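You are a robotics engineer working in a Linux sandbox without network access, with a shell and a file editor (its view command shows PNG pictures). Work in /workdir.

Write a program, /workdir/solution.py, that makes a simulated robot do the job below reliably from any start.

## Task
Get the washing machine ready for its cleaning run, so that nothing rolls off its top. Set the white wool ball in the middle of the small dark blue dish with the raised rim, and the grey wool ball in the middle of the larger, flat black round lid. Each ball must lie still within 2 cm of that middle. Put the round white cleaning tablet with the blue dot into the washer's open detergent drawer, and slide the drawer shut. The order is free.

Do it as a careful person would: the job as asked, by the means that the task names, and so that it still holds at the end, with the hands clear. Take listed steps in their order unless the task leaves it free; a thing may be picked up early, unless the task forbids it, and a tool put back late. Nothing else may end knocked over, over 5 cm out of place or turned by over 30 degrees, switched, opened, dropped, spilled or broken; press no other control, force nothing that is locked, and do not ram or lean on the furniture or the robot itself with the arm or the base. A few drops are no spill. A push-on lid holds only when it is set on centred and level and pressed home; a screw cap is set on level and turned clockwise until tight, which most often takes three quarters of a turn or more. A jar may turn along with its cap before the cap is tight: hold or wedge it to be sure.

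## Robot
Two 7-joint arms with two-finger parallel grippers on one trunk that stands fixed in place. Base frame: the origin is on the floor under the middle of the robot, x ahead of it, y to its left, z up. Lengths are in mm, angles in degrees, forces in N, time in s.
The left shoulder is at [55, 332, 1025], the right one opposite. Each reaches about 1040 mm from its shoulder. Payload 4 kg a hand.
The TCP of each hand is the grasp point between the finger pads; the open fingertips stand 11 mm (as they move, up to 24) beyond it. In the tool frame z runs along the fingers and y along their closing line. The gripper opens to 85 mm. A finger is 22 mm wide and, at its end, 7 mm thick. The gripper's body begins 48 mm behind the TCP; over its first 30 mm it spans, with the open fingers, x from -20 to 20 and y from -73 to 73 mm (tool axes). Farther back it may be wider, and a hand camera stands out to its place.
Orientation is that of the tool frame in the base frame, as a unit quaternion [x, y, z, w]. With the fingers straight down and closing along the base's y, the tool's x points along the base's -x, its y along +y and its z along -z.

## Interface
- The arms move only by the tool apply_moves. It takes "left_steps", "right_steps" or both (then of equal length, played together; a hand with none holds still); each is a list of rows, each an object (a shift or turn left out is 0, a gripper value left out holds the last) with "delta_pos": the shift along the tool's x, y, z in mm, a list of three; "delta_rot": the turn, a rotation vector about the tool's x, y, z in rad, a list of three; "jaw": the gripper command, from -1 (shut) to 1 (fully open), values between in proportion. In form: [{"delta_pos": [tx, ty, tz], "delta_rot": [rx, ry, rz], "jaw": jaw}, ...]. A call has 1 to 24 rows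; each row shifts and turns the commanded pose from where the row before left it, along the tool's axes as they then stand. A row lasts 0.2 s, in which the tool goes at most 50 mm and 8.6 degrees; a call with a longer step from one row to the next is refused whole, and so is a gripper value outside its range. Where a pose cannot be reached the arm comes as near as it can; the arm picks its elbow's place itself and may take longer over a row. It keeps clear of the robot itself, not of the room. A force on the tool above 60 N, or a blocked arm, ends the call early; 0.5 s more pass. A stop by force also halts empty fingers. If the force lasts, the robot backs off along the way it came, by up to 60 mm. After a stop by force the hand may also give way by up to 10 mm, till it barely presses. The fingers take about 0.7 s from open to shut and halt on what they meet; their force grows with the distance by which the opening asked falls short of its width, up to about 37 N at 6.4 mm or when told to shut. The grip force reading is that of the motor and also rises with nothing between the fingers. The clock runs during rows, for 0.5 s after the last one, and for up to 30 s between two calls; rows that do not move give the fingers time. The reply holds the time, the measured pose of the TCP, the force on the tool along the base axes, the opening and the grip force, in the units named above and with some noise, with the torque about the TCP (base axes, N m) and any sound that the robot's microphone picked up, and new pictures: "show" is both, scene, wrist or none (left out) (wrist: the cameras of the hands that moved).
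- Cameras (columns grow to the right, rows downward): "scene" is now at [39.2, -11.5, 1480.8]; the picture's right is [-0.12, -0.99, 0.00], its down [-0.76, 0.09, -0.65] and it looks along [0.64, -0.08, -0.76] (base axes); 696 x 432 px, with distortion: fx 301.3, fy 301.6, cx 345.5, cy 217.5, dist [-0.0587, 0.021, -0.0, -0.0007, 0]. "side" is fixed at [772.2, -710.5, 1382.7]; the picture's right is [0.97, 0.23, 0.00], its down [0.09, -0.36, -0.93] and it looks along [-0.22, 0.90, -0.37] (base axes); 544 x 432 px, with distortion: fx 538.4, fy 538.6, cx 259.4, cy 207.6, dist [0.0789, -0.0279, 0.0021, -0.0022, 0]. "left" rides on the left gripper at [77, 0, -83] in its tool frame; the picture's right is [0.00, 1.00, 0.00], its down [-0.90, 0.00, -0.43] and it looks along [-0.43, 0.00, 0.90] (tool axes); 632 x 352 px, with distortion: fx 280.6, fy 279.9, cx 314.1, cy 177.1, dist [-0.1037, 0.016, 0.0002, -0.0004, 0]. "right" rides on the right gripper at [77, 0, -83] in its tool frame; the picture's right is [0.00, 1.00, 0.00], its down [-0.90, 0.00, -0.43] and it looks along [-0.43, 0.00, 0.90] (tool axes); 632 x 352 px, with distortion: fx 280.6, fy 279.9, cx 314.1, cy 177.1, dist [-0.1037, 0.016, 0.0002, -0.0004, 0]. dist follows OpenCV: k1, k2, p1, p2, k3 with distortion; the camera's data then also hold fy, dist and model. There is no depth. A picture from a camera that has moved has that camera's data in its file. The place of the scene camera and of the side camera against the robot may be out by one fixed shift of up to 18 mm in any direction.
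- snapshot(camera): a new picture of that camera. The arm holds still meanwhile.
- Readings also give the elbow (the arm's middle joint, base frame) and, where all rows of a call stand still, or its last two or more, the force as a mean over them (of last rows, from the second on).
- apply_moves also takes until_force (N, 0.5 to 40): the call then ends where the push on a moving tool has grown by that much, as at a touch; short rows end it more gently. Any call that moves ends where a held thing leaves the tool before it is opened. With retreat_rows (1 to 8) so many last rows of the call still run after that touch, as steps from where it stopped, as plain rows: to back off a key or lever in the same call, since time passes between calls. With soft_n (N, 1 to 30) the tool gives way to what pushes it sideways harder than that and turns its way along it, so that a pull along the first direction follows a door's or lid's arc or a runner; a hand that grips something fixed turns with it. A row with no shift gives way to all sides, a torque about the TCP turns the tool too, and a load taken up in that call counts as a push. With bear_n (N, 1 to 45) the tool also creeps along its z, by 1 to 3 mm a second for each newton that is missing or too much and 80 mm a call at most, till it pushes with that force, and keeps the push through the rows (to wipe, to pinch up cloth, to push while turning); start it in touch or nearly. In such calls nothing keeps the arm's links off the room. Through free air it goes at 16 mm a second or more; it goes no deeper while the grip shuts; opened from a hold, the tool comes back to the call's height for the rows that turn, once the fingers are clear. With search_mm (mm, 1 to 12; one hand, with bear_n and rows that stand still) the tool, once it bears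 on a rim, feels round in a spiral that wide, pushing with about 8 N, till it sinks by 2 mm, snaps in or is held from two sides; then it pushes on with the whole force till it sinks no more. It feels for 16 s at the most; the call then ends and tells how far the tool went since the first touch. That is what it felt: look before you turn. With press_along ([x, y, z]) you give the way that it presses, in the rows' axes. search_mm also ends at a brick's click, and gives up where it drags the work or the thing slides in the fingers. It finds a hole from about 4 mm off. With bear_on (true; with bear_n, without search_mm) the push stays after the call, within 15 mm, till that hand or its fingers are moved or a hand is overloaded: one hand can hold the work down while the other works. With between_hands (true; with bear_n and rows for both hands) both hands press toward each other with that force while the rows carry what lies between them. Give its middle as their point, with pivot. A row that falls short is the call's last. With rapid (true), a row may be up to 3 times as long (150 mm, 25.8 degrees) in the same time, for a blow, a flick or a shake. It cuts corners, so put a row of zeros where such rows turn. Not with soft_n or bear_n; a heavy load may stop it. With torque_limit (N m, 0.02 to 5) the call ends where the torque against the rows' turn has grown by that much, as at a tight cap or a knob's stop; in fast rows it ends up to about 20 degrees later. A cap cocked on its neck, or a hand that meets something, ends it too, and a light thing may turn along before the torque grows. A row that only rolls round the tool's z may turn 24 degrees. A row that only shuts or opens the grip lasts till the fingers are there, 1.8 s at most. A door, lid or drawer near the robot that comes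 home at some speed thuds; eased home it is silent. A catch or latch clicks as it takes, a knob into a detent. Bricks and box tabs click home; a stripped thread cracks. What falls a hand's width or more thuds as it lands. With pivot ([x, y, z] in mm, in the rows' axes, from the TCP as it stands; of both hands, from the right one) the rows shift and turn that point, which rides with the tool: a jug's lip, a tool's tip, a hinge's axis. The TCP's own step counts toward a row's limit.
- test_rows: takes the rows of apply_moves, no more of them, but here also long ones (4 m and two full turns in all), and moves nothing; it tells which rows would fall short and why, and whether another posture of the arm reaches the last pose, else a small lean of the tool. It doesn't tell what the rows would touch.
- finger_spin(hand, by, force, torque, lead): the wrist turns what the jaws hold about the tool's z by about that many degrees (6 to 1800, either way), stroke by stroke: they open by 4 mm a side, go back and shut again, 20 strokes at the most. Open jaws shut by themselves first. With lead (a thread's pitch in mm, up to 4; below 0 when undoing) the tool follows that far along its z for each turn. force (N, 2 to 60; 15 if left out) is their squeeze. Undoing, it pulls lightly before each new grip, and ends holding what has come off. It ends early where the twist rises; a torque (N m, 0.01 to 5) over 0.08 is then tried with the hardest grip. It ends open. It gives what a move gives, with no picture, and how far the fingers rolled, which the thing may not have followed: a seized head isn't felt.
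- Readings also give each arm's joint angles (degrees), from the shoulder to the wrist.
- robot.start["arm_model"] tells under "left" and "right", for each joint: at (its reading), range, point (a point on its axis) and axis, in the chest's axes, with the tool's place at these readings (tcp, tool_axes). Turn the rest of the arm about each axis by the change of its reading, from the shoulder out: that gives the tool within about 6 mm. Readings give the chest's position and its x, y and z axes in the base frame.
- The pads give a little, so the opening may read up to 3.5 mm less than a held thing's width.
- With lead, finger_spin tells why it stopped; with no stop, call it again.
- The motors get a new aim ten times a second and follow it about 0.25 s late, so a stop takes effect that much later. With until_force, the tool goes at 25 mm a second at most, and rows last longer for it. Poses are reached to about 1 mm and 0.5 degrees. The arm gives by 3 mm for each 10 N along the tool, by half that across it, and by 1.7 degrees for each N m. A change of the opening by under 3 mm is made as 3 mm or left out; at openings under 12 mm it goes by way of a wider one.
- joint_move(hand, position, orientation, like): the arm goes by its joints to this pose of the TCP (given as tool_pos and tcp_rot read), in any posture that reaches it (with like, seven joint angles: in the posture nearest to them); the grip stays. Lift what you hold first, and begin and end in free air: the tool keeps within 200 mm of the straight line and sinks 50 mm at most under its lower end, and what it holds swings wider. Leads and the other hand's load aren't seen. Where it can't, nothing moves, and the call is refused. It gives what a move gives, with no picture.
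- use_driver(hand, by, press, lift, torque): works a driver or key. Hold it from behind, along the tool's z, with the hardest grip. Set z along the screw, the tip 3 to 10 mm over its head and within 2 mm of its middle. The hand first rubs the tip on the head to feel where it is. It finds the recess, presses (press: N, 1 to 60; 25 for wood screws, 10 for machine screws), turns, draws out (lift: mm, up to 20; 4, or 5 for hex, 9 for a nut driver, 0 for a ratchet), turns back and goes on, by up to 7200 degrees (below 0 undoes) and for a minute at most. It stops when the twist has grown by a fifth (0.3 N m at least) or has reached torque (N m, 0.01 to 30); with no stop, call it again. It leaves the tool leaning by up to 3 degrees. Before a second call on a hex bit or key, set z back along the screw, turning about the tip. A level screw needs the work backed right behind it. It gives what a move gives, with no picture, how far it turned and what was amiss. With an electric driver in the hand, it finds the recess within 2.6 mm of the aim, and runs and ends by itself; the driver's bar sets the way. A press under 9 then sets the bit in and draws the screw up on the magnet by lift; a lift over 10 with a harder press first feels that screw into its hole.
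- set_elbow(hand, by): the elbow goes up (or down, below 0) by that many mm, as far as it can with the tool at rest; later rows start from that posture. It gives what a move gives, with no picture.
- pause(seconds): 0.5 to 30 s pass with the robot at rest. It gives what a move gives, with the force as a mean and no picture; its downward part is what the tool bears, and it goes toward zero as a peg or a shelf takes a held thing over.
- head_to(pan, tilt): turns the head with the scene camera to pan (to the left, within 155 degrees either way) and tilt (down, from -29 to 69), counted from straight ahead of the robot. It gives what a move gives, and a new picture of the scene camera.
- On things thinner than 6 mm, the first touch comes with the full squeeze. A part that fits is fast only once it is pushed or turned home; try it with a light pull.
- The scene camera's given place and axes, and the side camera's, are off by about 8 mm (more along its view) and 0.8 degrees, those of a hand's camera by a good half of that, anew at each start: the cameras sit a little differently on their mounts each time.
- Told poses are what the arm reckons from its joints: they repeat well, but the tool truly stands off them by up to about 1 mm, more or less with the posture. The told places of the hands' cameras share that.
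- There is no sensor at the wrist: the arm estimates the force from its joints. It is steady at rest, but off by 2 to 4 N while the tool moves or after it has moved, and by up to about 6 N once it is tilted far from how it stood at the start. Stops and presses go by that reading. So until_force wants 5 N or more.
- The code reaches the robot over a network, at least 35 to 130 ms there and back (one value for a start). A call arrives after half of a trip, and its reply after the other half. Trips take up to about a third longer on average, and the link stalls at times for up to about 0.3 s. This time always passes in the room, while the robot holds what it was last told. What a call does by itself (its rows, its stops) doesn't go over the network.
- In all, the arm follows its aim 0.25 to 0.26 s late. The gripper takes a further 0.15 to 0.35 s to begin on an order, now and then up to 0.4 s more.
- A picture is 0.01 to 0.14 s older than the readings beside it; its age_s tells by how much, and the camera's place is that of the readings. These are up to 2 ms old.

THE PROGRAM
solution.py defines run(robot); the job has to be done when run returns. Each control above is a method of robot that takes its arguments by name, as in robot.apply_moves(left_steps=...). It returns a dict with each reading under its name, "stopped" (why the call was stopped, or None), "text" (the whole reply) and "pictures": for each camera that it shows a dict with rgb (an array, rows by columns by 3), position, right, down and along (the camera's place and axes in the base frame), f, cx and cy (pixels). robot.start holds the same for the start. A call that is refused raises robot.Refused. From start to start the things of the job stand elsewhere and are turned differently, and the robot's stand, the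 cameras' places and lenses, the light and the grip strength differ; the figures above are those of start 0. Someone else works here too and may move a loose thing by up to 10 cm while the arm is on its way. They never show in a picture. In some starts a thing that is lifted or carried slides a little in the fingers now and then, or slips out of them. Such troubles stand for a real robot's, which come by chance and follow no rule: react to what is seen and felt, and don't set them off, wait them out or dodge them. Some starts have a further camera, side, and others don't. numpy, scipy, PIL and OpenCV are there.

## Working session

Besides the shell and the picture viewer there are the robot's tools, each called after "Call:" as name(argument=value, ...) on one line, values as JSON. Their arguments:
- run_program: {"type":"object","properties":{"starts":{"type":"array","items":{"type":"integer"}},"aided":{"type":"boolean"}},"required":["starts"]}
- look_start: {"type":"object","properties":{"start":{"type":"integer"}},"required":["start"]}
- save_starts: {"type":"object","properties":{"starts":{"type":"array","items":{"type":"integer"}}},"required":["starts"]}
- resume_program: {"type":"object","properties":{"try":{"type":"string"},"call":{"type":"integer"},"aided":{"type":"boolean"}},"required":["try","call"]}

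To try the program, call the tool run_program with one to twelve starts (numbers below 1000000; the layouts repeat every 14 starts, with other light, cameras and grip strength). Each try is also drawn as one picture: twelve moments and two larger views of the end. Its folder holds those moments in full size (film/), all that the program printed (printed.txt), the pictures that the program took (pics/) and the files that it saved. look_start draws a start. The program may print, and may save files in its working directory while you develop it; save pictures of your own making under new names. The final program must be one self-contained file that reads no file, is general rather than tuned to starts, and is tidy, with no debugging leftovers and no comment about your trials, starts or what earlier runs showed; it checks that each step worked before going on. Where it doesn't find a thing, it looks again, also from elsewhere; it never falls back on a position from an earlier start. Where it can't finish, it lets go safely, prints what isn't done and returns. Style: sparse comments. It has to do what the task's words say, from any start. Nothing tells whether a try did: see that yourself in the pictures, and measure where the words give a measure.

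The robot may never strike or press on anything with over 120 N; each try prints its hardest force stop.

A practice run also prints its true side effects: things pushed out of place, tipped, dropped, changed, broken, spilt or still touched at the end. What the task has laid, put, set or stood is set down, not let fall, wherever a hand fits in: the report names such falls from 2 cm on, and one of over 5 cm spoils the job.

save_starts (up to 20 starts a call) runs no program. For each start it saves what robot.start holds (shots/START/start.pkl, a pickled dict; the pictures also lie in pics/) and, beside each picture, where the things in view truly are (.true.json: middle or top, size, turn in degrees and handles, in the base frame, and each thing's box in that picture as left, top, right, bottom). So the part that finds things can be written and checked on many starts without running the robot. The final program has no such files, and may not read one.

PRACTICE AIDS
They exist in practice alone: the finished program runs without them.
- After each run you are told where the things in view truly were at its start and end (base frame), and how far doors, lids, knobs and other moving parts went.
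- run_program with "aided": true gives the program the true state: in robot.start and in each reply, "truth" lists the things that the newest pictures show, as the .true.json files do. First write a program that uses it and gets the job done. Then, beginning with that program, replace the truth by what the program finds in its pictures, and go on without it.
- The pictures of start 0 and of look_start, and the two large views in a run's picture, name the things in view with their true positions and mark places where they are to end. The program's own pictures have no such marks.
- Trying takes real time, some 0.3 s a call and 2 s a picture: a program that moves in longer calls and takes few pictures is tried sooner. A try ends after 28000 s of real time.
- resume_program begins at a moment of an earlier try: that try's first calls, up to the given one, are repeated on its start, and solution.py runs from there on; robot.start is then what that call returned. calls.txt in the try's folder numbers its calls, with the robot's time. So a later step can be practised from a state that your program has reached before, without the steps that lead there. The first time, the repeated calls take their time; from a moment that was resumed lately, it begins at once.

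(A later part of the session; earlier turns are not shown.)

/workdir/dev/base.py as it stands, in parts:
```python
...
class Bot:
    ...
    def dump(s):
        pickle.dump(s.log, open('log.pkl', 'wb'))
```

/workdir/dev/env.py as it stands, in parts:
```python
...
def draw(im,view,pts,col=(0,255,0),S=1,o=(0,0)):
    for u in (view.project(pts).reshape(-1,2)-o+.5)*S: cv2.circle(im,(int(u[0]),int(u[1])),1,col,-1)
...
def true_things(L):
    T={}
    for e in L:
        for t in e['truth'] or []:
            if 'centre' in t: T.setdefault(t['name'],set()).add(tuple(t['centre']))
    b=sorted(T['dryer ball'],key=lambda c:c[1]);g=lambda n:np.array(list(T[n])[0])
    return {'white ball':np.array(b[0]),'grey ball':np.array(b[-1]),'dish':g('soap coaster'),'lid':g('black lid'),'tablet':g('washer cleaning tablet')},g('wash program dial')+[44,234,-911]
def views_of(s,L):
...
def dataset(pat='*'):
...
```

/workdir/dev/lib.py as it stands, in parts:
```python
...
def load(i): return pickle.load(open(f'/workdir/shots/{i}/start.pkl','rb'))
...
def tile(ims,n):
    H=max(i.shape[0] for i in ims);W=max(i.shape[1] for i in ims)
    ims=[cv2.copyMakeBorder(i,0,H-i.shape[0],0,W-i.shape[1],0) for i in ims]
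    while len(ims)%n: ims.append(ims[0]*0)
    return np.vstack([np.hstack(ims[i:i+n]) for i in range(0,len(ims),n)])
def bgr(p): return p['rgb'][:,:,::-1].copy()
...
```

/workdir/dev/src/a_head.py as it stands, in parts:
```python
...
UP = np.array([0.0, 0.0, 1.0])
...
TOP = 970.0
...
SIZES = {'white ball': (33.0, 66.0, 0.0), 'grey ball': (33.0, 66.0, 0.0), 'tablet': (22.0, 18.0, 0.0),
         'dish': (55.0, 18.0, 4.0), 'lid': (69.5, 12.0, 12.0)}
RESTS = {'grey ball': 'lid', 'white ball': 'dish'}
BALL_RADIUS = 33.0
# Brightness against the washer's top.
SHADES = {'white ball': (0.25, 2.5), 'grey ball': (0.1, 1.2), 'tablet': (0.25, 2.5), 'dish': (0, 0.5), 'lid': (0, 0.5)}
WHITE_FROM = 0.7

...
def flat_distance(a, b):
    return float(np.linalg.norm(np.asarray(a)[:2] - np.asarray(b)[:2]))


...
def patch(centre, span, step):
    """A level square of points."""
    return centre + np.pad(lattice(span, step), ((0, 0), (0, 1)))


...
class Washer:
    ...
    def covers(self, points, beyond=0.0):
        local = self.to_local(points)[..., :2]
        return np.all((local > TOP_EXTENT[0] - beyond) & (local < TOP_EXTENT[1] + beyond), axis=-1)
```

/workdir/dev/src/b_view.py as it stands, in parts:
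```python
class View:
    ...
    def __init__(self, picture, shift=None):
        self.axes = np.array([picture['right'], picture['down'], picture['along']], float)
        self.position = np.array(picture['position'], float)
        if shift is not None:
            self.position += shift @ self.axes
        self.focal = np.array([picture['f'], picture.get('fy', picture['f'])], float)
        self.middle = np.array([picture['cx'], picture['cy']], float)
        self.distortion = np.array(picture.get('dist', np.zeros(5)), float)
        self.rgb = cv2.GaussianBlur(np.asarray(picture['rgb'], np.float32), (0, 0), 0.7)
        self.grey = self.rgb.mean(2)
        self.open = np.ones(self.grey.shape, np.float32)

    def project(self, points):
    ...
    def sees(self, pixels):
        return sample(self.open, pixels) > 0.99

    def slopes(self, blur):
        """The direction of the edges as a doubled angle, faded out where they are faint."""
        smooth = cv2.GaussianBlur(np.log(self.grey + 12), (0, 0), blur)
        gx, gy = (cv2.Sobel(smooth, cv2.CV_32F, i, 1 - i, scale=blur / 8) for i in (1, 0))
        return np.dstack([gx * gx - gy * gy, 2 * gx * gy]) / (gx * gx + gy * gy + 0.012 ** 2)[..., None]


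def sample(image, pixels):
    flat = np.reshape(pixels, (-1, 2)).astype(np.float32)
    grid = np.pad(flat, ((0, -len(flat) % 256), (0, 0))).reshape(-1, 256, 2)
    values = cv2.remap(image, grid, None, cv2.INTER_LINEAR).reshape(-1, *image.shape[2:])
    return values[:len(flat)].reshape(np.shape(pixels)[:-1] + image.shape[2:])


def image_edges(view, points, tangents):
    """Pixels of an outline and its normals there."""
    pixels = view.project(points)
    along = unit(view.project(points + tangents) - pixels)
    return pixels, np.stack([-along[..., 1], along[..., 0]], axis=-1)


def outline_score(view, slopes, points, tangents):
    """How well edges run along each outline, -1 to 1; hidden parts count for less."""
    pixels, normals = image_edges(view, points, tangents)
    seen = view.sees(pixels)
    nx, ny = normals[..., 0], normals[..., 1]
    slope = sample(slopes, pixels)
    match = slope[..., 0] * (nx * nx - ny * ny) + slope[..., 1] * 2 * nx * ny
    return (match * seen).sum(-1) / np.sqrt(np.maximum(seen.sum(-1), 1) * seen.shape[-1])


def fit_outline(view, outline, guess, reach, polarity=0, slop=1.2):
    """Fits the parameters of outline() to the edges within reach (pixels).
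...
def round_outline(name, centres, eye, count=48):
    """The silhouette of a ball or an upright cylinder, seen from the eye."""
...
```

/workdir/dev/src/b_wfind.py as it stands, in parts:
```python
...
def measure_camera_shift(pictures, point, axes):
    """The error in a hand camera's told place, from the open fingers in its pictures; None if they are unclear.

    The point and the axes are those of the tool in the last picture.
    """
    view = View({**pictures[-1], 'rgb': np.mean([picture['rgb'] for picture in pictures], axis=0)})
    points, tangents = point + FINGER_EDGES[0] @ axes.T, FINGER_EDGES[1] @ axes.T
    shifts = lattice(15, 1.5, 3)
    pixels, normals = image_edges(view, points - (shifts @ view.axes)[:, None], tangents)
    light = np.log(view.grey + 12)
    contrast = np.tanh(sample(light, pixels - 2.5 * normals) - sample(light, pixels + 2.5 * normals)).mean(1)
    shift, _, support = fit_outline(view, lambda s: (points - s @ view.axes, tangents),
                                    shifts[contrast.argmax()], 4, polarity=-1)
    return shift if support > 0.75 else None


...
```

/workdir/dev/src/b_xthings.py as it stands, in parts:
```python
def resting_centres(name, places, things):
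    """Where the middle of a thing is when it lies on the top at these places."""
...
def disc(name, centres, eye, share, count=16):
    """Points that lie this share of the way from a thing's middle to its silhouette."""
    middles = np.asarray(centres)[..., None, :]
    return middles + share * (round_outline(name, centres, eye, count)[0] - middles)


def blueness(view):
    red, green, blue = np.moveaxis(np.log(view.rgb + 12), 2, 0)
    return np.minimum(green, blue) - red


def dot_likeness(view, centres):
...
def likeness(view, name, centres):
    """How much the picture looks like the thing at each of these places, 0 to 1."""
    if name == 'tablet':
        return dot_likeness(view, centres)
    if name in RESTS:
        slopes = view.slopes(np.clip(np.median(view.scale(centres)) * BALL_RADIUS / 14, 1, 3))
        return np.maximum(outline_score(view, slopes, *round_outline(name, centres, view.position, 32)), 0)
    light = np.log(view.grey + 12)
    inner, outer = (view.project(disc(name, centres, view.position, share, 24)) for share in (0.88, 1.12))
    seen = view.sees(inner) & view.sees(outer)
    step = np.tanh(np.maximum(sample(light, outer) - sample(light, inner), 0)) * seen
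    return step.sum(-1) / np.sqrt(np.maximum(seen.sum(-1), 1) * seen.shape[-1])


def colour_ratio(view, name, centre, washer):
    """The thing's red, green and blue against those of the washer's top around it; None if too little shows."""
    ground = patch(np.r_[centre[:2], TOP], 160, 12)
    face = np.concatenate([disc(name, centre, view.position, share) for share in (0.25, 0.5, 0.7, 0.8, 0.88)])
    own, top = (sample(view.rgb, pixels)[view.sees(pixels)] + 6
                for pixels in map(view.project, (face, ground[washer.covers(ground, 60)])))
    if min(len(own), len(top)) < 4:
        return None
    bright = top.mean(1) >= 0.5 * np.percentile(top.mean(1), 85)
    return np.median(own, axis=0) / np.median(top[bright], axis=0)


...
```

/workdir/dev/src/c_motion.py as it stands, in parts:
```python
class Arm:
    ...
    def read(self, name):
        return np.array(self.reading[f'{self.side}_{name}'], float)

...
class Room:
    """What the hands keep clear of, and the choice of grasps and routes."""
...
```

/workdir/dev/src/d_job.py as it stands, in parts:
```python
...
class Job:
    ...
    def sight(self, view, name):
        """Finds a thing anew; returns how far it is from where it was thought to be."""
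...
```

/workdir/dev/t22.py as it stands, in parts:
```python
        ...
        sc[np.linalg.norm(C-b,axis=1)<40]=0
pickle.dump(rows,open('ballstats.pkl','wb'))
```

```bash
cd /workdir/dev; cat > t24.py <<'E'
from env import *
import sys
R=pickle.load(open('ballstats.pkl','rb'))
by={}
for r in R: by.setdefault((r[0],r[1],r[2]),[]).append(r)
def sharp(view,name,centres,h,eps,arcs=16,rgb=True,flank=.5,mode=0):
    pixels,normals=image_edges(view,*round_outline(name,centres,view.position,arcs*4))
    lines=pixels[...,None,:]+(h*np.array([-3,-1,1,3]))[:,None]*normals[...,None,:]
    img=view.log if rgb else view.log.mean(2)[...,None]
    P=sample(img,lines).reshape(len(centres),arcs,4,4,-1).mean(2)
    seen=view.sees(pixels).reshape(len(centres),arcs,4).all(2)
    D=np.diff(P,axis=2);n=lambda a:np.sqrt((a*a).mean(-1))
    if mode==0:
        E=n(D[:,:,1]-flank*(D[:,:,0]+D[:,:,2]));s=E/(E+eps+0.5*n(D[:,:,0]-D[:,:,2]))
    elif mode==1:
        E=n(D[:,:,1]);F=np.minimum(n(D[:,:,0]),n(D[:,:,2]));s=np.maximum(E-F,0)/(E+eps)
    elif mode==2:
        E=n(D[:,:,1]);F=(n(D[:,:,0])+n(D[:,:,2]))/2;s=(E-F)/(E+F+eps)
    return (s*seen).sum(-1)/np.sqrt(np.maximum(seen.sum(-1),1)*arcs)
cfg=[dict(h=h,eps=e,mode=m) for h in(1.0,1.5) for e in(.01,.03) for m in(0,1,2)]
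out=[]
for d,v,w in dataset():
    if d['held'] or not isinstance(d['n'],(int,str)): continue
    v.log=np.log(v.rgb+12);done=set()
    for r in by.get((d['run'],d['n'],d['cam']),[]):
        k=r[3];x=r[4:]
        if x[4]<.6: continue
        if k=='false' and not(x[8]>.2 and x[9]<1.45 and x[3]>.4 and x[0]>45): continue
        if k in done: continue
        if k!='false': done.add(k)
        c=resting_centres('white ball',np.array(x[10:12]) if k=='false' else d['all'][k]+[3,-2,0],{n:d['all'][n] for n in('dish','lid')})[0]
        near=patch(c,9,1.5 if x[2]<1 else 1.)
        row=[]
        for g in cfg:
            s=sharp(v,'white ball',near,**g);b=near[s.argmax()];row.append((s.max(),flat_distance(b,d['all'][k]) if k!='false' else 0,likeness(v,'white ball',b[None])[0] if g is cfg[0] else 0))
        out.append((k,x[2],x[3],x[5],np.array(row),d['run'],d['n']))
pickle.dump((cfg,out),open('sharp.pkl','wb'))
E
time python t24.py
cat > t25.py <<'E'
import pickle,numpy as np
np.set_printoptions(precision=2,suppress=True,linewidth=200)
cfg,out=pickle.load(open('sharp.pkl','rb'))
K=np.array([o[0] for o in out]);S=np.array([o[1] for o in out]);Lk=np.array([o[2] for o in out]);Su=np.array([o[3] for o in out]);X=np.array([o[4] for o in out])
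def rep(name,s,err=None):
    line=name
    for lo,hi in((0,.75),(.75,9)):
        m=(S>lo)&(S<hi);t=s[m&(K=='white ball')];g=s[m&(K=='grey ball')];f=s[m&(K=='false')]
        line+=f" | w {np.percentile(t,[0,5,50])} g {np.percentile(g,[0,50])} f {np.percentile(f,[50,95,100])} auc {(t[:,None]>f).mean():.3f}"
        if err is not None: line+=f" err {np.percentile(err[m&(K!='false')],[50,95]).round(1)}"
    print(line)
print((K=='false').sum(),(K=='white ball').sum())
rep('like',Lk);rep('sup',Su);rep('like+sup',Lk+Su/2)
for i,g in enumerate(cfg): rep(str(list(g.values())),X[:,i,0],X[:,i,1])
E
python t25.py
```

```text
465 147
like | w [0.51 0.55 0.76] g [0.61 0.83] f [0.49 0.55 0.62] auc 0.987 | w [0.48 0.54 0.73] g [0.57 0.88] f [0.47 0.7  0.85] auc 0.927
sup | w [0.23 0.39 0.83] g [0.27 0.79] f [0.35 0.52 0.65] auc 0.946 | w [0.27 0.37 0.85] g [0.44 0.9 ] f [0.31 0.55 0.73] auc 0.944
like+sup | w [0.7  0.78 1.16] g [0.88 1.23] f [0.67 0.78 0.89] auc 0.991 | w [0.68 0.71 1.16] g [0.87 1.31] f [0.63 0.93 1.1 ] auc 0.959
[1.0, 0.01, 0] | w [0.52 0.54 0.68] g [0.46 0.74] f [0.47 0.55 0.65] auc 0.989 err [3.9 9.3] | w [0.46 0.51 0.59] g [0.48 0.64] f [0.39 0.52 0.57] auc 0.988 err [1.4 5.9]
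[1.0, 0.01, 1] | w [0.42 0.54 0.66] g [0.62 0.77] f [0.46 0.59 0.72] auc 0.961 err [4.5 9.2] | w [0.5  0.56 0.7 ] g [0.51 0.73] f [0.37 0.5  0.59] auc 0.997 err [1.4 5. ]
[1.0, 0.01, 2] | w [0.08 0.16 0.37] g [0.1  0.43] f [0.12 0.19 0.27] auc 0.970 err [3.9 8.2] | w [0.08 0.11 0.3 ] g [0.15 0.3 ] f [0.11 0.17 0.19] auc 0.940 err [1. 5.]
[1.0, 0.03, 0] | w [0.44 0.49 0.61] g [0.41 0.69] f [0.38 0.47 0.61] auc 0.990 err [3.9 8.7] | w [0.42 0.46 0.53] g [0.44 0.59] f [0.28 0.41 0.49] auc 0.997 err [1.4 5. ]
[1.0, 0.03, 1] | w [0.34 0.46 0.59] g [0.57 0.71] f [0.39 0.53 0.64] auc 0.959 err [4.  9.1] | w [0.44 0.49 0.62] g [0.45 0.67] f [0.28 0.45 0.53] auc 0.996 err [1.4 4.5]
[1.0, 0.03, 2] | w [0.08 0.15 0.35] g [0.1  0.41] f [0.12 0.18 0.25] auc 0.968 err [3.9 7.9] | w [0.06 0.11 0.28] g [0.15 0.29] f [0.09 0.16 0.18] auc 0.951 err [1. 5.]
[1.5, 0.01, 0] | w [0.55 0.59 0.72] g [0.56 0.77] f [0.53 0.6  0.72] auc 0.980 err [ 4.3 10. ] | w [0.49 0.58 0.7 ] g [0.59 0.73] f [0.46 0.55 0.62] auc 0.987 err [1.4 5. ]
[1.5, 0.01, 1] | w [0.45 0.52 0.7 ] g [0.61 0.79] f [0.52 0.67 0.73] auc 0.908 err [ 4.6 12. ] | w [0.54 0.56 0.72] g [0.57 0.74] f [0.44 0.55 0.67] auc 0.994 err [1.  4.9]
[1.5, 0.01, 2] | w [0.13 0.18 0.43] g [0.28 0.52] f [0.16 0.25 0.35] auc 0.947 err [4.  9.2] | w [0.17 0.29 0.42] g [0.28 0.44] f [0.12 0.22 0.25] auc 0.992 err [1.  4.6]
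[1.5, 0.03, 0] | w [0.5  0.53 0.66] g [0.53 0.74] f [0.46 0.55 0.68] auc 0.983 err [4.  9.4] | w [0.45 0.54 0.65] g [0.56 0.68] f [0.35 0.48 0.56] auc 0.995 err [1.4 5.1]
[1.5, 0.03, 1] | w [0.38 0.46 0.63] g [0.57 0.74] f [0.45 0.59 0.66] auc 0.910 err [ 4.5 12.1] | w [0.5  0.51 0.66] g [0.53 0.7 ] f [0.35 0.48 0.62] auc 0.993 err [1.4 4.5]
[1.5, 0.03, 2] | w [0.12 0.16 0.4 ] g [0.26 0.5 ] f [0.15 0.25 0.34] auc 0.941 err [4.  9.2] | w [0.16 0.27 0.42] g [0.28 0.42] f [0.11 0.2  0.23] auc 0.995 err [1.  4.6]
real	0m33.915s
user	0m33.820s
sys	0m0.240s
```

```bash
cd /workdir/dev; python - <<'E'
s=open('t24.py').read()
a=s.index('def sharp');b=s.index('out=[]')
s=s[:a]+'''def sharp(view,name,centres,h,eps,mode=0,arcs=16,k=1.0):
    pixels,normals=image_edges(view,*round_outline(name,centres,view.position,arcs*4))
    lines=pixels[...,None,:]+(h*np.array([-3,-1,1,3]))[:,None]*normals[...,None,:]
    raw=sample(view.log,lines).reshape(len(centres),arcs,4,4,-1)
    seen=view.sees(pixels).reshape(len(centres),arcs,4).all(2)
    D=np.diff(raw,axis=3);n=lambda a:np.sqrt((a*a).mean(-1))
    J=D[:,:,:,1]-.5*(D[:,:,:,0]+D[:,:,:,2]);E=n(J.mean(2));M=D.mean(2);A=n(M[:,:,0]-M[:,:,2])
    if mode==0: s=E/(E+eps+.5*A)
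    elif mode==1: s=E/(E+eps+.5*A+k*n(J.std(2)))
    elif mode==2: s=E/(E+eps+k*n(J.std(2)))
    elif mode in(3,4):
        sl=sample(view.slopes(1.2),pixels);nx,ny=normals[...,0],normals[...,1]
        o=(sl[...,0]*(nx*nx-ny*ny)+sl[...,1]*2*nx*ny).reshape(len(centres),arcs,4).mean(2)
        s=E/(E+eps+.5*A)*np.maximum(o,0) if mode==3 else (E/(E+eps+.5*A)+.5*o)/1.5
    return (s*seen).sum(-1)/np.sqrt(np.maximum(seen.sum(-1),1)*arcs)
cfg=[dict(h=h,eps=e,mode=m) for h in(1.25,) for e in(.02,.05) for m in(0,1,2,3,4)]+[dict(h=1.25,eps=.02,mode=m,arcs=a,k=k) for m in(1,2) for a,k in((12,1),(12,2),(16,2))]
'''+s[b:]
open('t24.py','w').write(s)
E
python t24.py; python t25.py
```

```text
465 147
like | w [0.51 0.55 0.76] g [0.61 0.83] f [0.49 0.55 0.62] auc 0.987 | w [0.48 0.54 0.73] g [0.57 0.88] f [0.47 0.7  0.85] auc 0.927
sup | w [0.23 0.39 0.83] g [0.27 0.79] f [0.35 0.52 0.65] auc 0.946 | w [0.27 0.37 0.85] g [0.44 0.9 ] f [0.31 0.55 0.73] auc 0.944
like+sup | w [0.7  0.78 1.16] g [0.88 1.23] f [0.67 0.78 0.89] auc 0.991 | w [0.68 0.71 1.16] g [0.87 1.31] f [0.63 0.93 1.1 ] auc 0.959
[1.25, 0.02, 0] | w [0.5  0.54 0.68] g [0.5  0.75] f [0.46 0.54 0.66] auc 0.989 err [4.  9.8] | w [0.47 0.52 0.63] g [0.55 0.67] f [0.36 0.48 0.56] auc 0.994 err [1.4 5.1]
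[1.25, 0.02, 1] | w [0.44 0.48 0.6 ] g [0.43 0.68] f [0.35 0.42 0.53] auc 0.997 err [4.  9.3] | w [0.35 0.41 0.5 ] g [0.42 0.56] f [0.25 0.34 0.36] auc 0.999 err [1.4 5.1]
[1.25, 0.02, 2] | w [0.62 0.65 0.74] g [0.59 0.78] f [0.49 0.59 0.73] auc 0.998 err [3.9 9.3] | w [0.44 0.5  0.6 ] g [0.52 0.69] f [0.32 0.45 0.5 ] auc 0.997 err [1.4 5. ]
[1.25, 0.02, 3] | w [0.27 0.32 0.54] g [0.41 0.63] f [0.26 0.33 0.46] auc 0.985 err [3.9 9.1] | w [0.3  0.36 0.5 ] g [0.47 0.59] f [0.18 0.34 0.42] auc 0.991 err [1.4 4.9]
[1.25, 0.02, 4] | w [0.45 0.51 0.7 ] g [0.57 0.75] f [0.45 0.51 0.62] auc 0.983 err [4.  9.2] | w [0.46 0.52 0.67] g [0.6  0.72] f [0.35 0.49 0.58] auc 0.993 err [1.4 5.1]
[1.25, 0.05, 0] | w [0.44 0.48 0.6 ] g [0.45 0.69] f [0.38 0.47 0.6 ] auc 0.986 err [4.  9.1] | w [0.42 0.46 0.57] g [0.5  0.62] f [0.26 0.42 0.49] auc 0.997 err [1.  5.1]
[1.25, 0.05, 1] | w [0.39 0.43 0.54] g [0.4  0.63] f [0.3  0.38 0.5 ] auc 0.995 err [3.9 9.2] | w [0.32 0.37 0.46] g [0.39 0.53] f [0.2  0.31 0.34] auc 0.998 err [1.4 5.1]
[1.25, 0.05, 2] | w [0.54 0.56 0.65] g [0.56 0.72] f [0.4  0.52 0.67] auc 0.995 err [3.9 8.4] | w [0.38 0.44 0.54] g [0.47 0.62] f [0.24 0.4  0.46] auc 0.995 err [1.4 5. ]
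[1.25, 0.05, 3] | w [0.24 0.29 0.48] g [0.38 0.59] f [0.22 0.3  0.43] auc 0.983 err [3.9 9.1] | w [0.28 0.31 0.45] g [0.43 0.56] f [0.14 0.32 0.38] auc 0.990 err [1.4 4.9]
[1.25, 0.05, 4] | w [0.4  0.46 0.64] g [0.55 0.71] f [0.4  0.47 0.59] auc 0.984 err [4.  9.2] | w [0.43 0.48 0.63] g [0.57 0.7 ] f [0.29 0.45 0.53] auc 0.994 err [1.4 5.1]
[1.25, 0.02, 1, 12, 1] | w [0.43 0.46 0.58] g [0.43 0.66] f [0.34 0.42 0.51] auc 0.998 err [ 3.9 10.7] | w [0.33 0.39 0.48] g [0.42 0.55] f [0.25 0.33 0.39] auc 0.998 err [1.4 5.1]
[1.25, 0.02, 1, 12, 2] | w [0.38 0.41 0.52] g [0.38 0.61] f [0.28 0.36 0.42] auc 0.999 err [ 3.9 10. ] | w [0.27 0.32 0.41] g [0.33 0.49] f [0.2  0.27 0.32] auc 0.997 err [1.4 4.9]
[1.25, 0.02, 1, 16, 2] | w [0.4  0.44 0.54] g [0.38 0.63] f [0.3  0.37 0.47] auc 0.999 err [3.9 9.4] | w [0.3  0.34 0.42] g [0.36 0.5 ] f [0.2  0.28 0.31] auc 1.000 err [1.4 5. ]
[1.25, 0.02, 2, 12, 1] | w [0.58 0.63 0.72] g [0.58 0.77] f [0.46 0.57 0.65] auc 0.999 err [3.9 9.3] | w [0.43 0.48 0.56] g [0.49 0.66] f [0.31 0.43 0.49] auc 0.997 err [1.4 6. ]
[1.25, 0.02, 2, 12, 2] | w [0.51 0.54 0.63] g [0.52 0.68] f [0.37 0.47 0.54] auc 1.000 err [ 3.9 10.1] | w [0.34 0.39 0.45] g [0.39 0.57] f [0.24 0.34 0.38] auc 0.999 err [1.4 5.1]
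[1.25, 0.02, 2, 16, 2] | w [0.54 0.57 0.66] g [0.53 0.71] f [0.39 0.5  0.63] auc 0.998 err [3.9 9.3] | w [0.36 0.41 0.49] g [0.43 0.59] f [0.25 0.36 0.4 ] auc 0.998 err [1.4 5. ]
```

```bash
cd /workdir/dev; python - <<'E'
s=open('t24.py').read()
a=s.index('def sharp');b=s.index('out=[]')
s=s[:a]+'''def sharp(view,name,centres,h,eps,length,k):
    scale=np.median(view.scale(centres));arcs=int(np.clip(207*scale/length,8,36))
    h=h or np.clip(scale,1.1,1.6)
    pixels,normals=image_edges(view,*round_outline(name,centres,view.position,arcs*4))
    lines=pixels[...,None,:]+(h*np.array([-3,-1,1,3]))[:,None]*normals[...,None,:]
    J=np.einsum('...kc,k->...c',sample(view.log,lines),[.5,-1.5,1.5,-.5]).reshape(len(centres),arcs,4,3)
    seen=view.sees(pixels).reshape(len(centres),arcs,4).all(2)
    E,N=(np.linalg.norm(a,axis=-1) for a in(J.mean(2),J.std(2)))
    s=E/(E+eps+k*N)
    return (s*seen).sum(-1)/np.sqrt(np.maximum(seen.sum(-1),1)*arcs)
cfg=[dict(h=h,eps=e,length=l,k=k) for h in(1.25,0) for e in(.03,.06) for l in(9,13) for k in (2,3)]
'''+s[b:]
open('t24.py','w').write(s)
E
python t24.py; python t25.py | tail -16
```

```text
[1.25, 0.03, 9, 2] | w [0.49 0.52 0.63] g [0.46 0.69] f [0.37 0.43 0.55] auc 1.000 err [3.9 9.2] | w [0.39 0.5  0.6 ] g [0.45 0.65] f [0.29 0.39 0.43] auc 0.998 err [1.4 5.1]
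[1.25, 0.03, 9, 3] | w [0.42 0.45 0.57] g [0.43 0.63] f [0.3  0.37 0.48] auc 1.000 err [3.9 9.2] | w [0.34 0.44 0.53] g [0.4  0.59] f [0.24 0.33 0.37] auc 0.998 err [1.4 5.1]
[1.25, 0.03, 13, 2] | w [0.47 0.49 0.6 ] g [0.47 0.66] f [0.34 0.43 0.55] auc 0.999 err [3.9 9.1] | w [0.36 0.45 0.56] g [0.41 0.63] f [0.26 0.36 0.4 ] auc 0.998 err [1.4 6. ]
[1.25, 0.03, 13, 3] | w [0.4  0.43 0.53] g [0.42 0.59] f [0.28 0.36 0.48] auc 0.999 err [3.9 9.2] | w [0.31 0.39 0.5 ] g [0.34 0.56] f [0.22 0.3  0.35] auc 0.999 err [1.4 6. ]
[1.25, 0.06, 9, 2] | w [0.45 0.48 0.6 ] g [0.45 0.66] f [0.33 0.4  0.52] auc 1.000 err [3.9 9.2] | w [0.36 0.46 0.56] g [0.44 0.61] f [0.24 0.37 0.41] auc 0.997 err [1.4 5.1]
[1.25, 0.06, 9, 3] | w [0.39 0.42 0.53] g [0.42 0.6 ] f [0.28 0.34 0.46] auc 1.000 err [3.9 9.2] | w [0.32 0.41 0.5 ] g [0.39 0.55] f [0.21 0.32 0.35] auc 0.997 err [1.4 5.1]
[1.25, 0.06, 13, 2] | w [0.42 0.46 0.56] g [0.46 0.63] f [0.31 0.4  0.52] auc 0.999 err [3.9 9.2] | w [0.34 0.42 0.53] g [0.38 0.6 ] f [0.22 0.34 0.39] auc 0.998 err [1.4 6. ]
[1.25, 0.06, 13, 3] | w [0.36 0.4  0.5 ] g [0.4  0.58] f [0.26 0.34 0.46] auc 0.999 err [3.9 9.3] | w [0.29 0.36 0.48] g [0.32 0.54] f [0.19 0.29 0.33] auc 0.998 err [1.4 6. ]
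[0, 0.03, 9, 2] | w [0.48 0.5  0.62] g [0.45 0.68] f [0.34 0.41 0.52] auc 1.000 err [3.9 9.3] | w [0.37 0.51 0.63] g [0.44 0.67] f [0.29 0.38 0.45] auc 0.996 err [1.4 5. ]
[0, 0.03, 9, 3] | w [0.41 0.44 0.56] g [0.42 0.62] f [0.29 0.34 0.46] auc 1.000 err [3.9 9.2] | w [0.31 0.46 0.56] g [0.39 0.61] f [0.24 0.32 0.39] auc 0.997 err [1.4 5. ]
[0, 0.03, 13, 2] | w [0.45 0.48 0.58] g [0.45 0.64] f [0.32 0.4  0.52] auc 0.999 err [3.9 9.3] | w [0.35 0.47 0.58] g [0.39 0.64] f [0.26 0.36 0.46] auc 0.997 err [1.4 5.9]
[0, 0.03, 13, 3] | w [0.39 0.41 0.51] g [0.4  0.58] f [0.27 0.34 0.46] auc 0.999 err [3.9 9.3] | w [0.29 0.42 0.52] g [0.33 0.58] f [0.22 0.3  0.4 ] auc 0.998 err [1.4 5.9]
[0, 0.06, 9, 2] | w [0.44 0.47 0.58] g [0.44 0.65] f [0.3  0.38 0.49] auc 1.000 err [3.9 8.2] | w [0.35 0.48 0.59] g [0.42 0.65] f [0.25 0.36 0.43] auc 0.997 err [1.4 5. ]
[0, 0.06, 9, 3] | w [0.37 0.4  0.52] g [0.4  0.59] f [0.26 0.32 0.43] auc 0.999 err [3.8 9.2] | w [0.3  0.43 0.53] g [0.38 0.59] f [0.21 0.31 0.38] auc 0.997 err [1.4 5. ]
[0, 0.06, 13, 2] | w [0.41 0.44 0.55] g [0.43 0.61] f [0.29 0.37 0.49] auc 0.999 err [3.9 8.2] | w [0.32 0.44 0.56] g [0.37 0.62] f [0.22 0.34 0.44] auc 0.996 err [1.4 5.9]
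[0, 0.06, 13, 3] | w [0.35 0.39 0.48] g [0.39 0.56] f [0.24 0.31 0.43] auc 0.999 err [3.9 9.2] | w [0.28 0.38 0.5 ] g [0.31 0.56] f [0.19 0.29 0.38] auc 0.997 err [1.4 5.9]
```

```bash
cd /workdir/dev; python - <<'E'
p='src/b_xthings.py';s=open(p).read()
a=s.index('def colour_ratio')
s=s[:a]+'''def sharpness(view, name, centres):
    """How much of a ball's silhouette lies on a crisp step that keeps steady along short arcs, 0 to 1."""
    arcs = int(np.clip(0.7 * BALL_RADIUS * np.median(view.scale(centres)), 8, 36))
    pixels, normals = image_edges(view, *round_outline(name, centres, view.position, 4 * arcs))
    lines = pixels[..., None, :] + np.linspace(-3.75, 3.75, 4)[:, None] * normals[..., None, :]
    jumps = np.einsum('...kc,k->...c', sample(view.log_rgb, lines), [0.5, -1.5, 1.5, -0.5]).reshape(-1, arcs, 4, 3)
    step, scatter = np.linalg.norm(jumps.mean(2), axis=-1), np.linalg.norm(jumps.std(2), axis=-1)
    return seen_mean(step / (step + 2 * scatter + 0.03), view.sees(pixels).reshape(-1, arcs, 4).all(2))


def shade_of(view, name, centre, washer):
    """The thing's brightness against the washer's top around it; None if its colour is wrong or too little shows."""
    ground = patch(np.r_[centre[:2], TOP], 160, 12)
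    face = np.concatenate([disc(name, centre, view.position, share) for share in (0.25, 0.5, 0.7, 0.8, 0.88)])
    own, top = (sample(view.rgb, pixels)[view.sees(pixels)] + 6
                for pixels in map(view.project, (face, ground[washer.covers(ground, 60)])))
    if min(len(own), len(top)) < 4:
        return None
    own /= np.median(top[top.mean(1) >= 0.5 * np.percentile(top.mean(1), 85)], axis=0)
    shade = np.percentile(own.mean(1), 15 if name in RESTS.values() else 80)
    tint = np.median(own, axis=0)
    low, high = SHADES[name]
    NOTES.append(('shade', name, shade, tint.max() / tint.min()))
    return shade if low < shade < high and (name not in RESTS or tint.max() < 1.5 * tint.min()) else None


def pinpoint(view, name, centre, expected):
    """The thing's middle as one picture has it, close to a place; None if it is not there."""
    scale = view.scale(centre)
    if name in RESTS:
        near = patch(centre, 13, np.clip(1 / scale, 0.7, 2))
        scores = sharpness(view, name, near)
        NOTES.append(('sharp', name, near[scores.argmax()], scores.max()))
        return near[scores.argmax()] if scores.max() > (0.4 if expected else 0.46) else None
    near = patch(centre, 14, 2.0)
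    centre = near[likeness(view, name, near).argmax()]
    if name == 'tablet':
        if dot_likeness(view, centre[None])[0] < 0.4:
            return None
        points = patch(centre, 13, 1.0)
        blue = sample(blueness(view), view.project(points + 9 * UP))
        return points[blue > (np.median(blue) + blue.max()) / 2].mean(0)
    place, seen, support = fit_outline(view, lambda xy: round_outline(name, np.r_[xy, centre[2]], view.position),
                                       centre[:2], max(3, 4 * scale), slop=max(1.2, 1.3 * scale))
    NOTES.append(('fit', name, place, seen, support))
    return np.r_[place, centre[2]] if seen > 0.3 and support > 0.5 else None


def find_things(name, views, centres, washer, last_seen=None):
    """Yields the middle and the brightness of each such thing near the centres, the likeliest first."""
    witnesses = min(len(views), 2 if name in RESTS else 1)
    scores = np.sort([likeness(view, name, centres) for view in views], axis=0)[1 - 2 * witnesses:].mean(0)
    expected = np.zeros(len(centres), bool) if last_seen is None else np.linalg.norm(centres - last_seen, axis=1) < 10
    scores[expected] *= 1.4
    for _ in range(8):
        index = scores.argmax()
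        if scores[index] < 0.3:
            return
        best, spent, sightings = centres[index], 0.7, []
        NOTES.append(('try', name, best, scores.max()))
        for view in views:
            centre = pinpoint(view, name, best, expected[index])
            shade = None if centre is None else shade_of(view, name, centre, washer)
            if shade is not None:
                sightings.append((centre, view.scale(centre) ** 2, shade))
        if len(sightings) >= witnesses:
            places, weights, shades = zip(*sightings)
            best, spent = np.average(places, axis=0, weights=weights), 1.7
            yield best, np.median(shades)
        scores[np.linalg.norm(centres - best, axis=1) < spent * SIZES[name][0]] = 0


NOTES = []


'''
s=s.replace('''    step = np.tanh(np.maximum(sample(light, outer) - sample(light, inner), 0)) * seen
    return step.sum(-1) / np.sqrt(np.maximum(seen.sum(-1), 1) * seen.shape[-1])
''','''    return seen_mean(np.tanh(np.maximum(sample(view.light, outer) - sample(view.light, inner), 0)), seen)
''').replace("    light = np.log(view.grey + 12)\n","").replace("np.moveaxis(np.log(view.rgb + 12), 2, 0)","np.moveaxis(view.log_rgb, 2, 0)")
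open(p,'w').write(s)
p='src/b_view.py';s=open(p).read()
s=s.replace("        self.grey = self.rgb.mean(2)\n","        self.grey = self.rgb.mean(2)\n        self.log_rgb, self.light = np.log(self.rgb + 12), np.log(self.grey + 12)\n")
s=s.replace("cv2.GaussianBlur(np.log(self.grey + 12), (0, 0), blur)","cv2.GaussianBlur(self.light, (0, 0), blur)")
s=s.replace('''    seen = view.sees(pixels)
    nx, ny = normals[..., 0], normals[..., 1]
    slope = sample(slopes, pixels)
    match = slope[..., 0] * (nx * nx - ny * ny) + slope[..., 1] * 2 * nx * ny
    return (match * seen).sum(-1) / np.sqrt(np.maximum(seen.sum(-1), 1) * seen.shape[-1])
''','''    nx, ny = normals[..., 0], normals[..., 1]
    slope = sample(slopes, pixels)
    return seen_mean(slope[..., 0] * (nx * nx - ny * ny) + slope[..., 1] * 2 * nx * ny, view.sees(pixels))
''').replace('''def outline_score(view, slopes, points, tangents):
    """How well edges run along each outline, -1 to 1; hidden parts count for less."""''','''def seen_mean(values, seen):
    """The mean of the values in sight, marked down where many are hidden."""
    return (values * seen).sum(-1) / np.sqrt(np.maximum(seen.sum(-1), 1) * seen.shape[-1])


def outline_score(view, slopes, points, tangents):
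    """How well edges run along each outline, -1 to 1."""''')
open(p,'w').write(s)
p='src/b_wfind.py';s=open(p).read()
s=s.replace('''    light = np.log(view.grey + 12)
    contrast = np.tanh(sample(light, pixels - 2.5 * normals) - sample(light, pixels + 2.5 * normals)).mean(1)
''','''    contrast = np.tanh(sample(view.light, pixels - 2.5 * normals) - sample(view.light, pixels + 2.5 * normals)).mean(1)
''')
open(p,'w').write(s)
p='src/a_head.py';s=open(p).read()
s=s.replace("SHADES = {'white ball': (0.25, 2.5), 'grey ball': (0.1, 1.2), 'tablet': (0.25, 2.5), 'dish': (0, 0.5), 'lid': (0, 0.5)}\nWHITE_FROM = 0.7",
"SHADES = {'white ball': (0.3, 3), 'grey ball': (0.19, 1.2), 'tablet': (0.25, 3), 'dish': (0, 0.4), 'lid': (0, 0.4)}\nWHITE_FROM = 0.82")
open(p,'w').write(s)
E
cat > t26.py <<'E'
from env import *
import sys
rng=np.random.default_rng(0);stat={}
job=Job(types.SimpleNamespace(start=lib.load(0)))
for d,v,w in dataset(sys.argv[1] if len(sys.argv)>1 else '00[89]*'):
    if d['cam']!='scene' and not any(k in str(d['tag']) for k in('take_','set_ball','seat_ball','hover')): continue
    for n,c in d['vis'].items():
        if n==d['held'] or c[2]<960: continue
        inview=v.sees(v.project(disc(n,c,v.position,1.0))).mean()
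        if inview<.4 or (d['cam']!='scene' and v.scale(c)<.9): continue
        for mode in('same','moved','gone'):
            job.room=Room(w);job.room.things={k:x.copy() for k,x in d['all'].items() if k!=d['held'] and x[2]>960}
            a=rng.uniform(0,6.28);r={'same':6,'moved':rng.uniform(25,100),'gone':200}[mode]
            p=c+[r*np.cos(a),r*np.sin(a),0]
            if not w.covers(p,-30) or (mode=='gone' and not v.sees(v.project(p))): continue
            job.room.things[n]=p;NOTES.clear()
            try: job.sight(v,n);err=flat_distance(job.room.things[n],c);res='ok' if err<(8 if d['cam']!='scene' else 14) else 'wrong'
            except Setback: res='none';err=0
            stat.setdefault((n,d['cam']=='scene',mode),[]).append((res,err))
            if res=='wrong' or(res=='none' and mode!='gone'): print(d['run'],d['n'],d['cam'],n,mode,res,round(err),'inview %.2f'%inview,[(x[0],np.round(x[-1],2).tolist()) for x in NOTES][:5])
for k,r in sorted(stat.items()):
    e=[x[1] for x in r if x[0]=='ok'] or [0];print(k,{q:sum(x[0]==q for x in r) for q in('ok','none','wrong')},np.percentile(e,[50,100]).round(1))
E
time python t26.py
```

```text
008_start0 5 scene white ball moved wrong 14 inview 1.00 [('try', 0.66), ('sharp', 0.54), ('shade', 1.0499999523162842)]
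008_start0 56 left white ball moved none 0 inview 0.50 [('try', 0.59), ('sharp', 0.26), ('try', 0.58), ('sharp', 0.44), ('try', 0.33)]
008_start0 58 left white ball same none 0 inview 0.44 [('try', 0.75), ('sharp', 0.38), ('try', 0.45), ('sharp', 0.25), ('try', 0.35)]
008_start0 58 left white ball moved none 0 inview 0.44 [('try', 0.53), ('sharp', 0.39), ('try', 0.46), ('sharp', 0.25), ('try', 0.31)]
009_start1 5 scene dish gone wrong 279 inview 1.00 [('try', 0.38), ('fit', 0.54), ('shade', 2.880000114440918)]
009_start1 5 scene white ball moved wrong 34 inview 1.00 [('try', 0.45), ('sharp', 0.41), ('try', 0.43), ('sharp', 0.47), ('shade', 1.159999966621399)]
009_start1 5 scene white ball gone wrong 32 inview 1.00 [('try', 0.55), ('sharp', 0.49), ('shade', 1.399999976158142), ('try', 0.42), ('sharp', 0.37)]
009_start1 61 left lid moved none 0 inview 0.50 [('try', 0.69), ('fit', 0.46), ('try', 0.32), ('fit', 0.46)]
009_start11 5 scene white ball same wrong 15 inview 1.00 [('try', 0.6), ('sharp', 0.49), ('shade', 1.1399999856948853)]
009_start11 5 scene white ball moved wrong 15 inview 1.00 [('try', 0.6), ('sharp', 0.48), ('shade', 1.1399999856948853)]
009_start11 86 right dish gone wrong 89 inview 0.56 [('try', 0.36), ('fit', 0.8), ('try', 0.34), ('fit', 0.71), ('shade', 1.1299999952316284)]
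009_start2 5 scene grey ball moved wrong 27 inview 1.00 [('try', 0.68), ('sharp', 0.49), ('shade', 1.0299999713897705)]
009_start2 71 scene grey ball moved wrong 23 inview 1.00 [('try', 0.81), ('sharp', 0.53), ('shade', 1.0800000429153442)]
009_start2 85 left white ball moved none 0 inview 0.50 [('try', 0.55), ('sharp', 0.38), ('try', 0.44), ('sharp', 0.2), ('try', 0.43)]
009_start2 101 left dish moved none 0 inview 0.75 [('try', 0.82), ('fit', 0.42)]
009_start2 123 right dish gone wrong 227 inview 1.00 [('try', 0.44), ('fit', 0.54), ('shade', 2.390000104904175)]
009_start2 123 right lid same none 0 inview 0.44 [('try', 0.78), ('fit', 0.45)]
009_start2 123 right lid moved none 0 inview 0.44 [('try', 0.56), ('fit', 0.42)]
009_start3 5 scene white ball moved wrong 15 inview 1.00 [('try', 0.53), ('sharp', 0.55), ('shade', 1.059999942779541)]
009_start3 5 scene white ball gone wrong 230 inview 1.00 [('try', 0.52), ('sharp', 0.44), ('try', 0.46), ('sharp', 0.45), ('try', 0.44)]
009_start3 58 left lid same wrong 66 inview 0.69 [('try', 1.01), ('fit', 0.42), ('try', 0.32), ('fit', 0.59), ('shade', 1.4500000476837158)]
009_start4 4 scene white ball gone wrong 120 inview 1.00 [('try', 0.44), ('sharp', 0.52), ('shade', 6.53000020980835), ('try', 0.39), ('sharp', 0.41)]
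009_start4 55 left white ball same none 0 inview 0.44 [('try', 0.51), ('sharp', 0.28), ('try', 0.46), ('sharp', 0.3), ('try', 0.39)]
009_start4 55 left white ball moved none 0 inview 0.44 [('try', 0.51), ('sharp', 0.31), ('try', 0.46), ('sharp', 0.29), ('try', 0.39)]
009_start4 86 right dish gone wrong 229 inview 0.50 [('try', 0.49), ('fit', 0.65), ('shade', 1.809999942779541)]
009_start4 102 scene dish gone wrong 236 inview 1.00 [('try', 0.37), ('fit', 0.58), ('shade', 1.7100000381469727)]
009_start7 4 scene white ball gone wrong 248 inview 1.00 [('try', 0.53), ('sharp', 0.4), ('try', 0.52), ('sharp', 0.43), ('try', 0.48)]
009_start7 19 right grey ball same wrong 9 inview 0.62 [('try', 0.97), ('sharp', 0.49), ('shade', 1.0299999713897705)]
009_start7 37 scene dish gone wrong 183 inview 1.00 [('try', 0.37), ('fit', 0.52), ('shade', 2.4700000286102295)]
009_start7 37 scene white ball moved wrong 15 inview 1.00 [('try', 0.65), ('sharp', 0.54), ('shade', 1.5199999809265137), ('try', 0.56), ('sharp', 0.52)]
009_start7 108 scene dish gone wrong 182 inview 1.00 [('try', 0.37), ('fit', 0.56), ('shade', 2.3399999141693115)]
009_start7 108 scene white ball gone wrong 15 inview 1.00 [('try', 0.52), ('sharp', 0.45), ('try', 0.51), ('sharp', 0.45), ('try', 0.45)]
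('dish', False, 'gone') {'ok': 0, 'none': 2, 'wrong': 3} [0. 0.]
('dish', False, 'moved') {'ok': 28, 'none': 1, 'wrong': 0} [1.2 7.6]
('dish', False, 'same') {'ok': 32, 'none': 0, 'wrong': 0} [1.3 7.6]
('dish', True, 'gone') {'ok': 0, 'none': 7, 'wrong': 4} [0. 0.]
('dish', True, 'moved') {'ok': 11, 'none': 0, 'wrong': 0} [3.2 5.9]
('dish', True, 'same') {'ok': 15, 'none': 0, 'wrong': 0} [3.2 5.9]
('grey ball', False, 'gone') {'ok': 0, 'none': 1, 'wrong': 0} [0. 0.]
('grey ball', False, 'moved') {'ok': 23, 'none': 0, 'wrong': 0} [1.1 4.6]
('grey ball', False, 'same') {'ok': 23, 'none': 0, 'wrong': 1} [1.1 2.5]
('grey ball', True, 'gone') {'ok': 1, 'none': 8, 'wrong': 0} [9.1 9.1]
('grey ball', True, 'moved') {'ok': 13, 'none': 0, 'wrong': 2} [2.3 7.8]
('grey ball', True, 'same') {'ok': 15, 'none': 0, 'wrong': 0} [2.6 9.1]
('lid', False, 'gone') {'ok': 0, 'none': 2, 'wrong': 0} [0. 0.]
('lid', False, 'moved') {'ok': 18, 'none': 2, 'wrong': 0} [1.6 6.1]
('lid', False, 'same') {'ok': 23, 'none': 1, 'wrong': 1} [1.6 5.2]
('lid', True, 'gone') {'ok': 1, 'none': 3, 'wrong': 0} [1. 1.]
('lid', True, 'moved') {'ok': 10, 'none': 0, 'wrong': 0} [1.2 1.6]
('lid', True, 'same') {'ok': 15, 'none': 0, 'wrong': 0} [1.  1.6]
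('tablet', False, 'gone') {'ok': 0, 'none': 1, 'wrong': 0} [0. 0.]
('tablet', False, 'moved') {'ok': 11, 'none': 0, 'wrong': 0} [1.1 4.2]
('tablet', False, 'same') {'ok': 18, 'none': 0, 'wrong': 0} [1.  4.3]
('tablet', True, 'gone') {'ok': 0, 'none': 3, 'wrong': 0} [0. 0.]
('tablet', True, 'moved') {'ok': 7, 'none': 0, 'wrong': 0} [5.2 9.8]
('tablet', True, 'same') {'ok': 8, 'none': 0, 'wrong': 0} [4.8 9.9]
('white ball', False, 'gone') {'ok': 0, 'none': 10, 'wrong': 0} [0. 0.]
('white ball', False, 'moved') {'ok': 21, 'none': 4, 'wrong': 0} [1.1 5. ]
('white ball', False, 'same') {'ok': 26, 'none': 2, 'wrong': 0} [1.2 4.9]
('white ball', True, 'gone') {'ok': 0, 'none': 8, 'wrong': 5} [0. 0.]
('white ball', True, 'moved') {'ok': 10, 'none': 0, 'wrong': 5} [ 6.  13.4]
('white ball', True, 'same') {'ok': 14, 'none': 0, 'wrong': 1} [ 6.1 13.9]
real	0m28.241s
user	0m26.911s
sys	0m2.720s
```

```bash
cd /workdir/dev; cat > t27.py <<'E'
from env import *
import sys
ims=[]
for run,n,name in [('009_start3',58,'lid'),('009_start2',123,'lid'),('009_start1',61,'lid'),('009_start2',101,'dish'),('009_start4',86,'dish'),('009_start4',55,'white ball')]:
    for d,v,w in dataset(run):
        if d['n']!=n: continue
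        c=d['all'][name];im=lib.bgr(d['pic']);im[v.open<.5]//=2
        NOTES.clear();p=pinpoint(v,name,c,True);print(run,n,d['tag'][:1],c,p,NOTES)
        draw(im,v,round_outline(name,np.r_[NOTES[0][2][:2],c[2]],v.position)[0]);ims.append(im)
cv2.imwrite('m0.png',tile(ims,3))
E
python t27.py
```

```text
009_start3 58 ['set_ball:1008'] [626. 199. 976.] None [('fit', 'lid', array([618.47370592, 201.14674098]), np.float64(0.6875), np.float64(0.45454545454545453))]
009_start2 123 ['seat_ball:1047'] [555. 236. 976.] None [('fit', 'lid', array([547.16996029, 233.71521403]), np.float64(0.3958333333333333), np.float64(0.3684210526315789))]
009_start1 61 ['set_ball:1012'] [663. 185. 976.] [665.09853813 185.05397313 976.        ] [('fit', 'lid', array([665.09853813, 185.05397313]), np.float64(0.5416666666666666), np.float64(0.7307692307692307))]
009_start2 101 ['seat_ball:1047'] [542.  -2. 979.] None [('fit', 'dish', array([ 5.44305414e+02, -2.90968656e-02]), np.float64(0.75), np.float64(0.4166666666666667))]
009_start4 86 ['set_ball:1012'] [520. -77. 979.] [521.12131616 -76.59792761 979.        ] [('fit', 'dish', array([521.12131616, -76.59792761]), np.float64(0.4583333333333333), np.float64(1.0))]
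009_start4 55 ['take_ball:985'] [ 892. -153. 1003.] None [('sharp', 'white ball', array([ 891.28194134, -159.49779576, 1003.        ]), np.float64(0.3635122239221747))]
```

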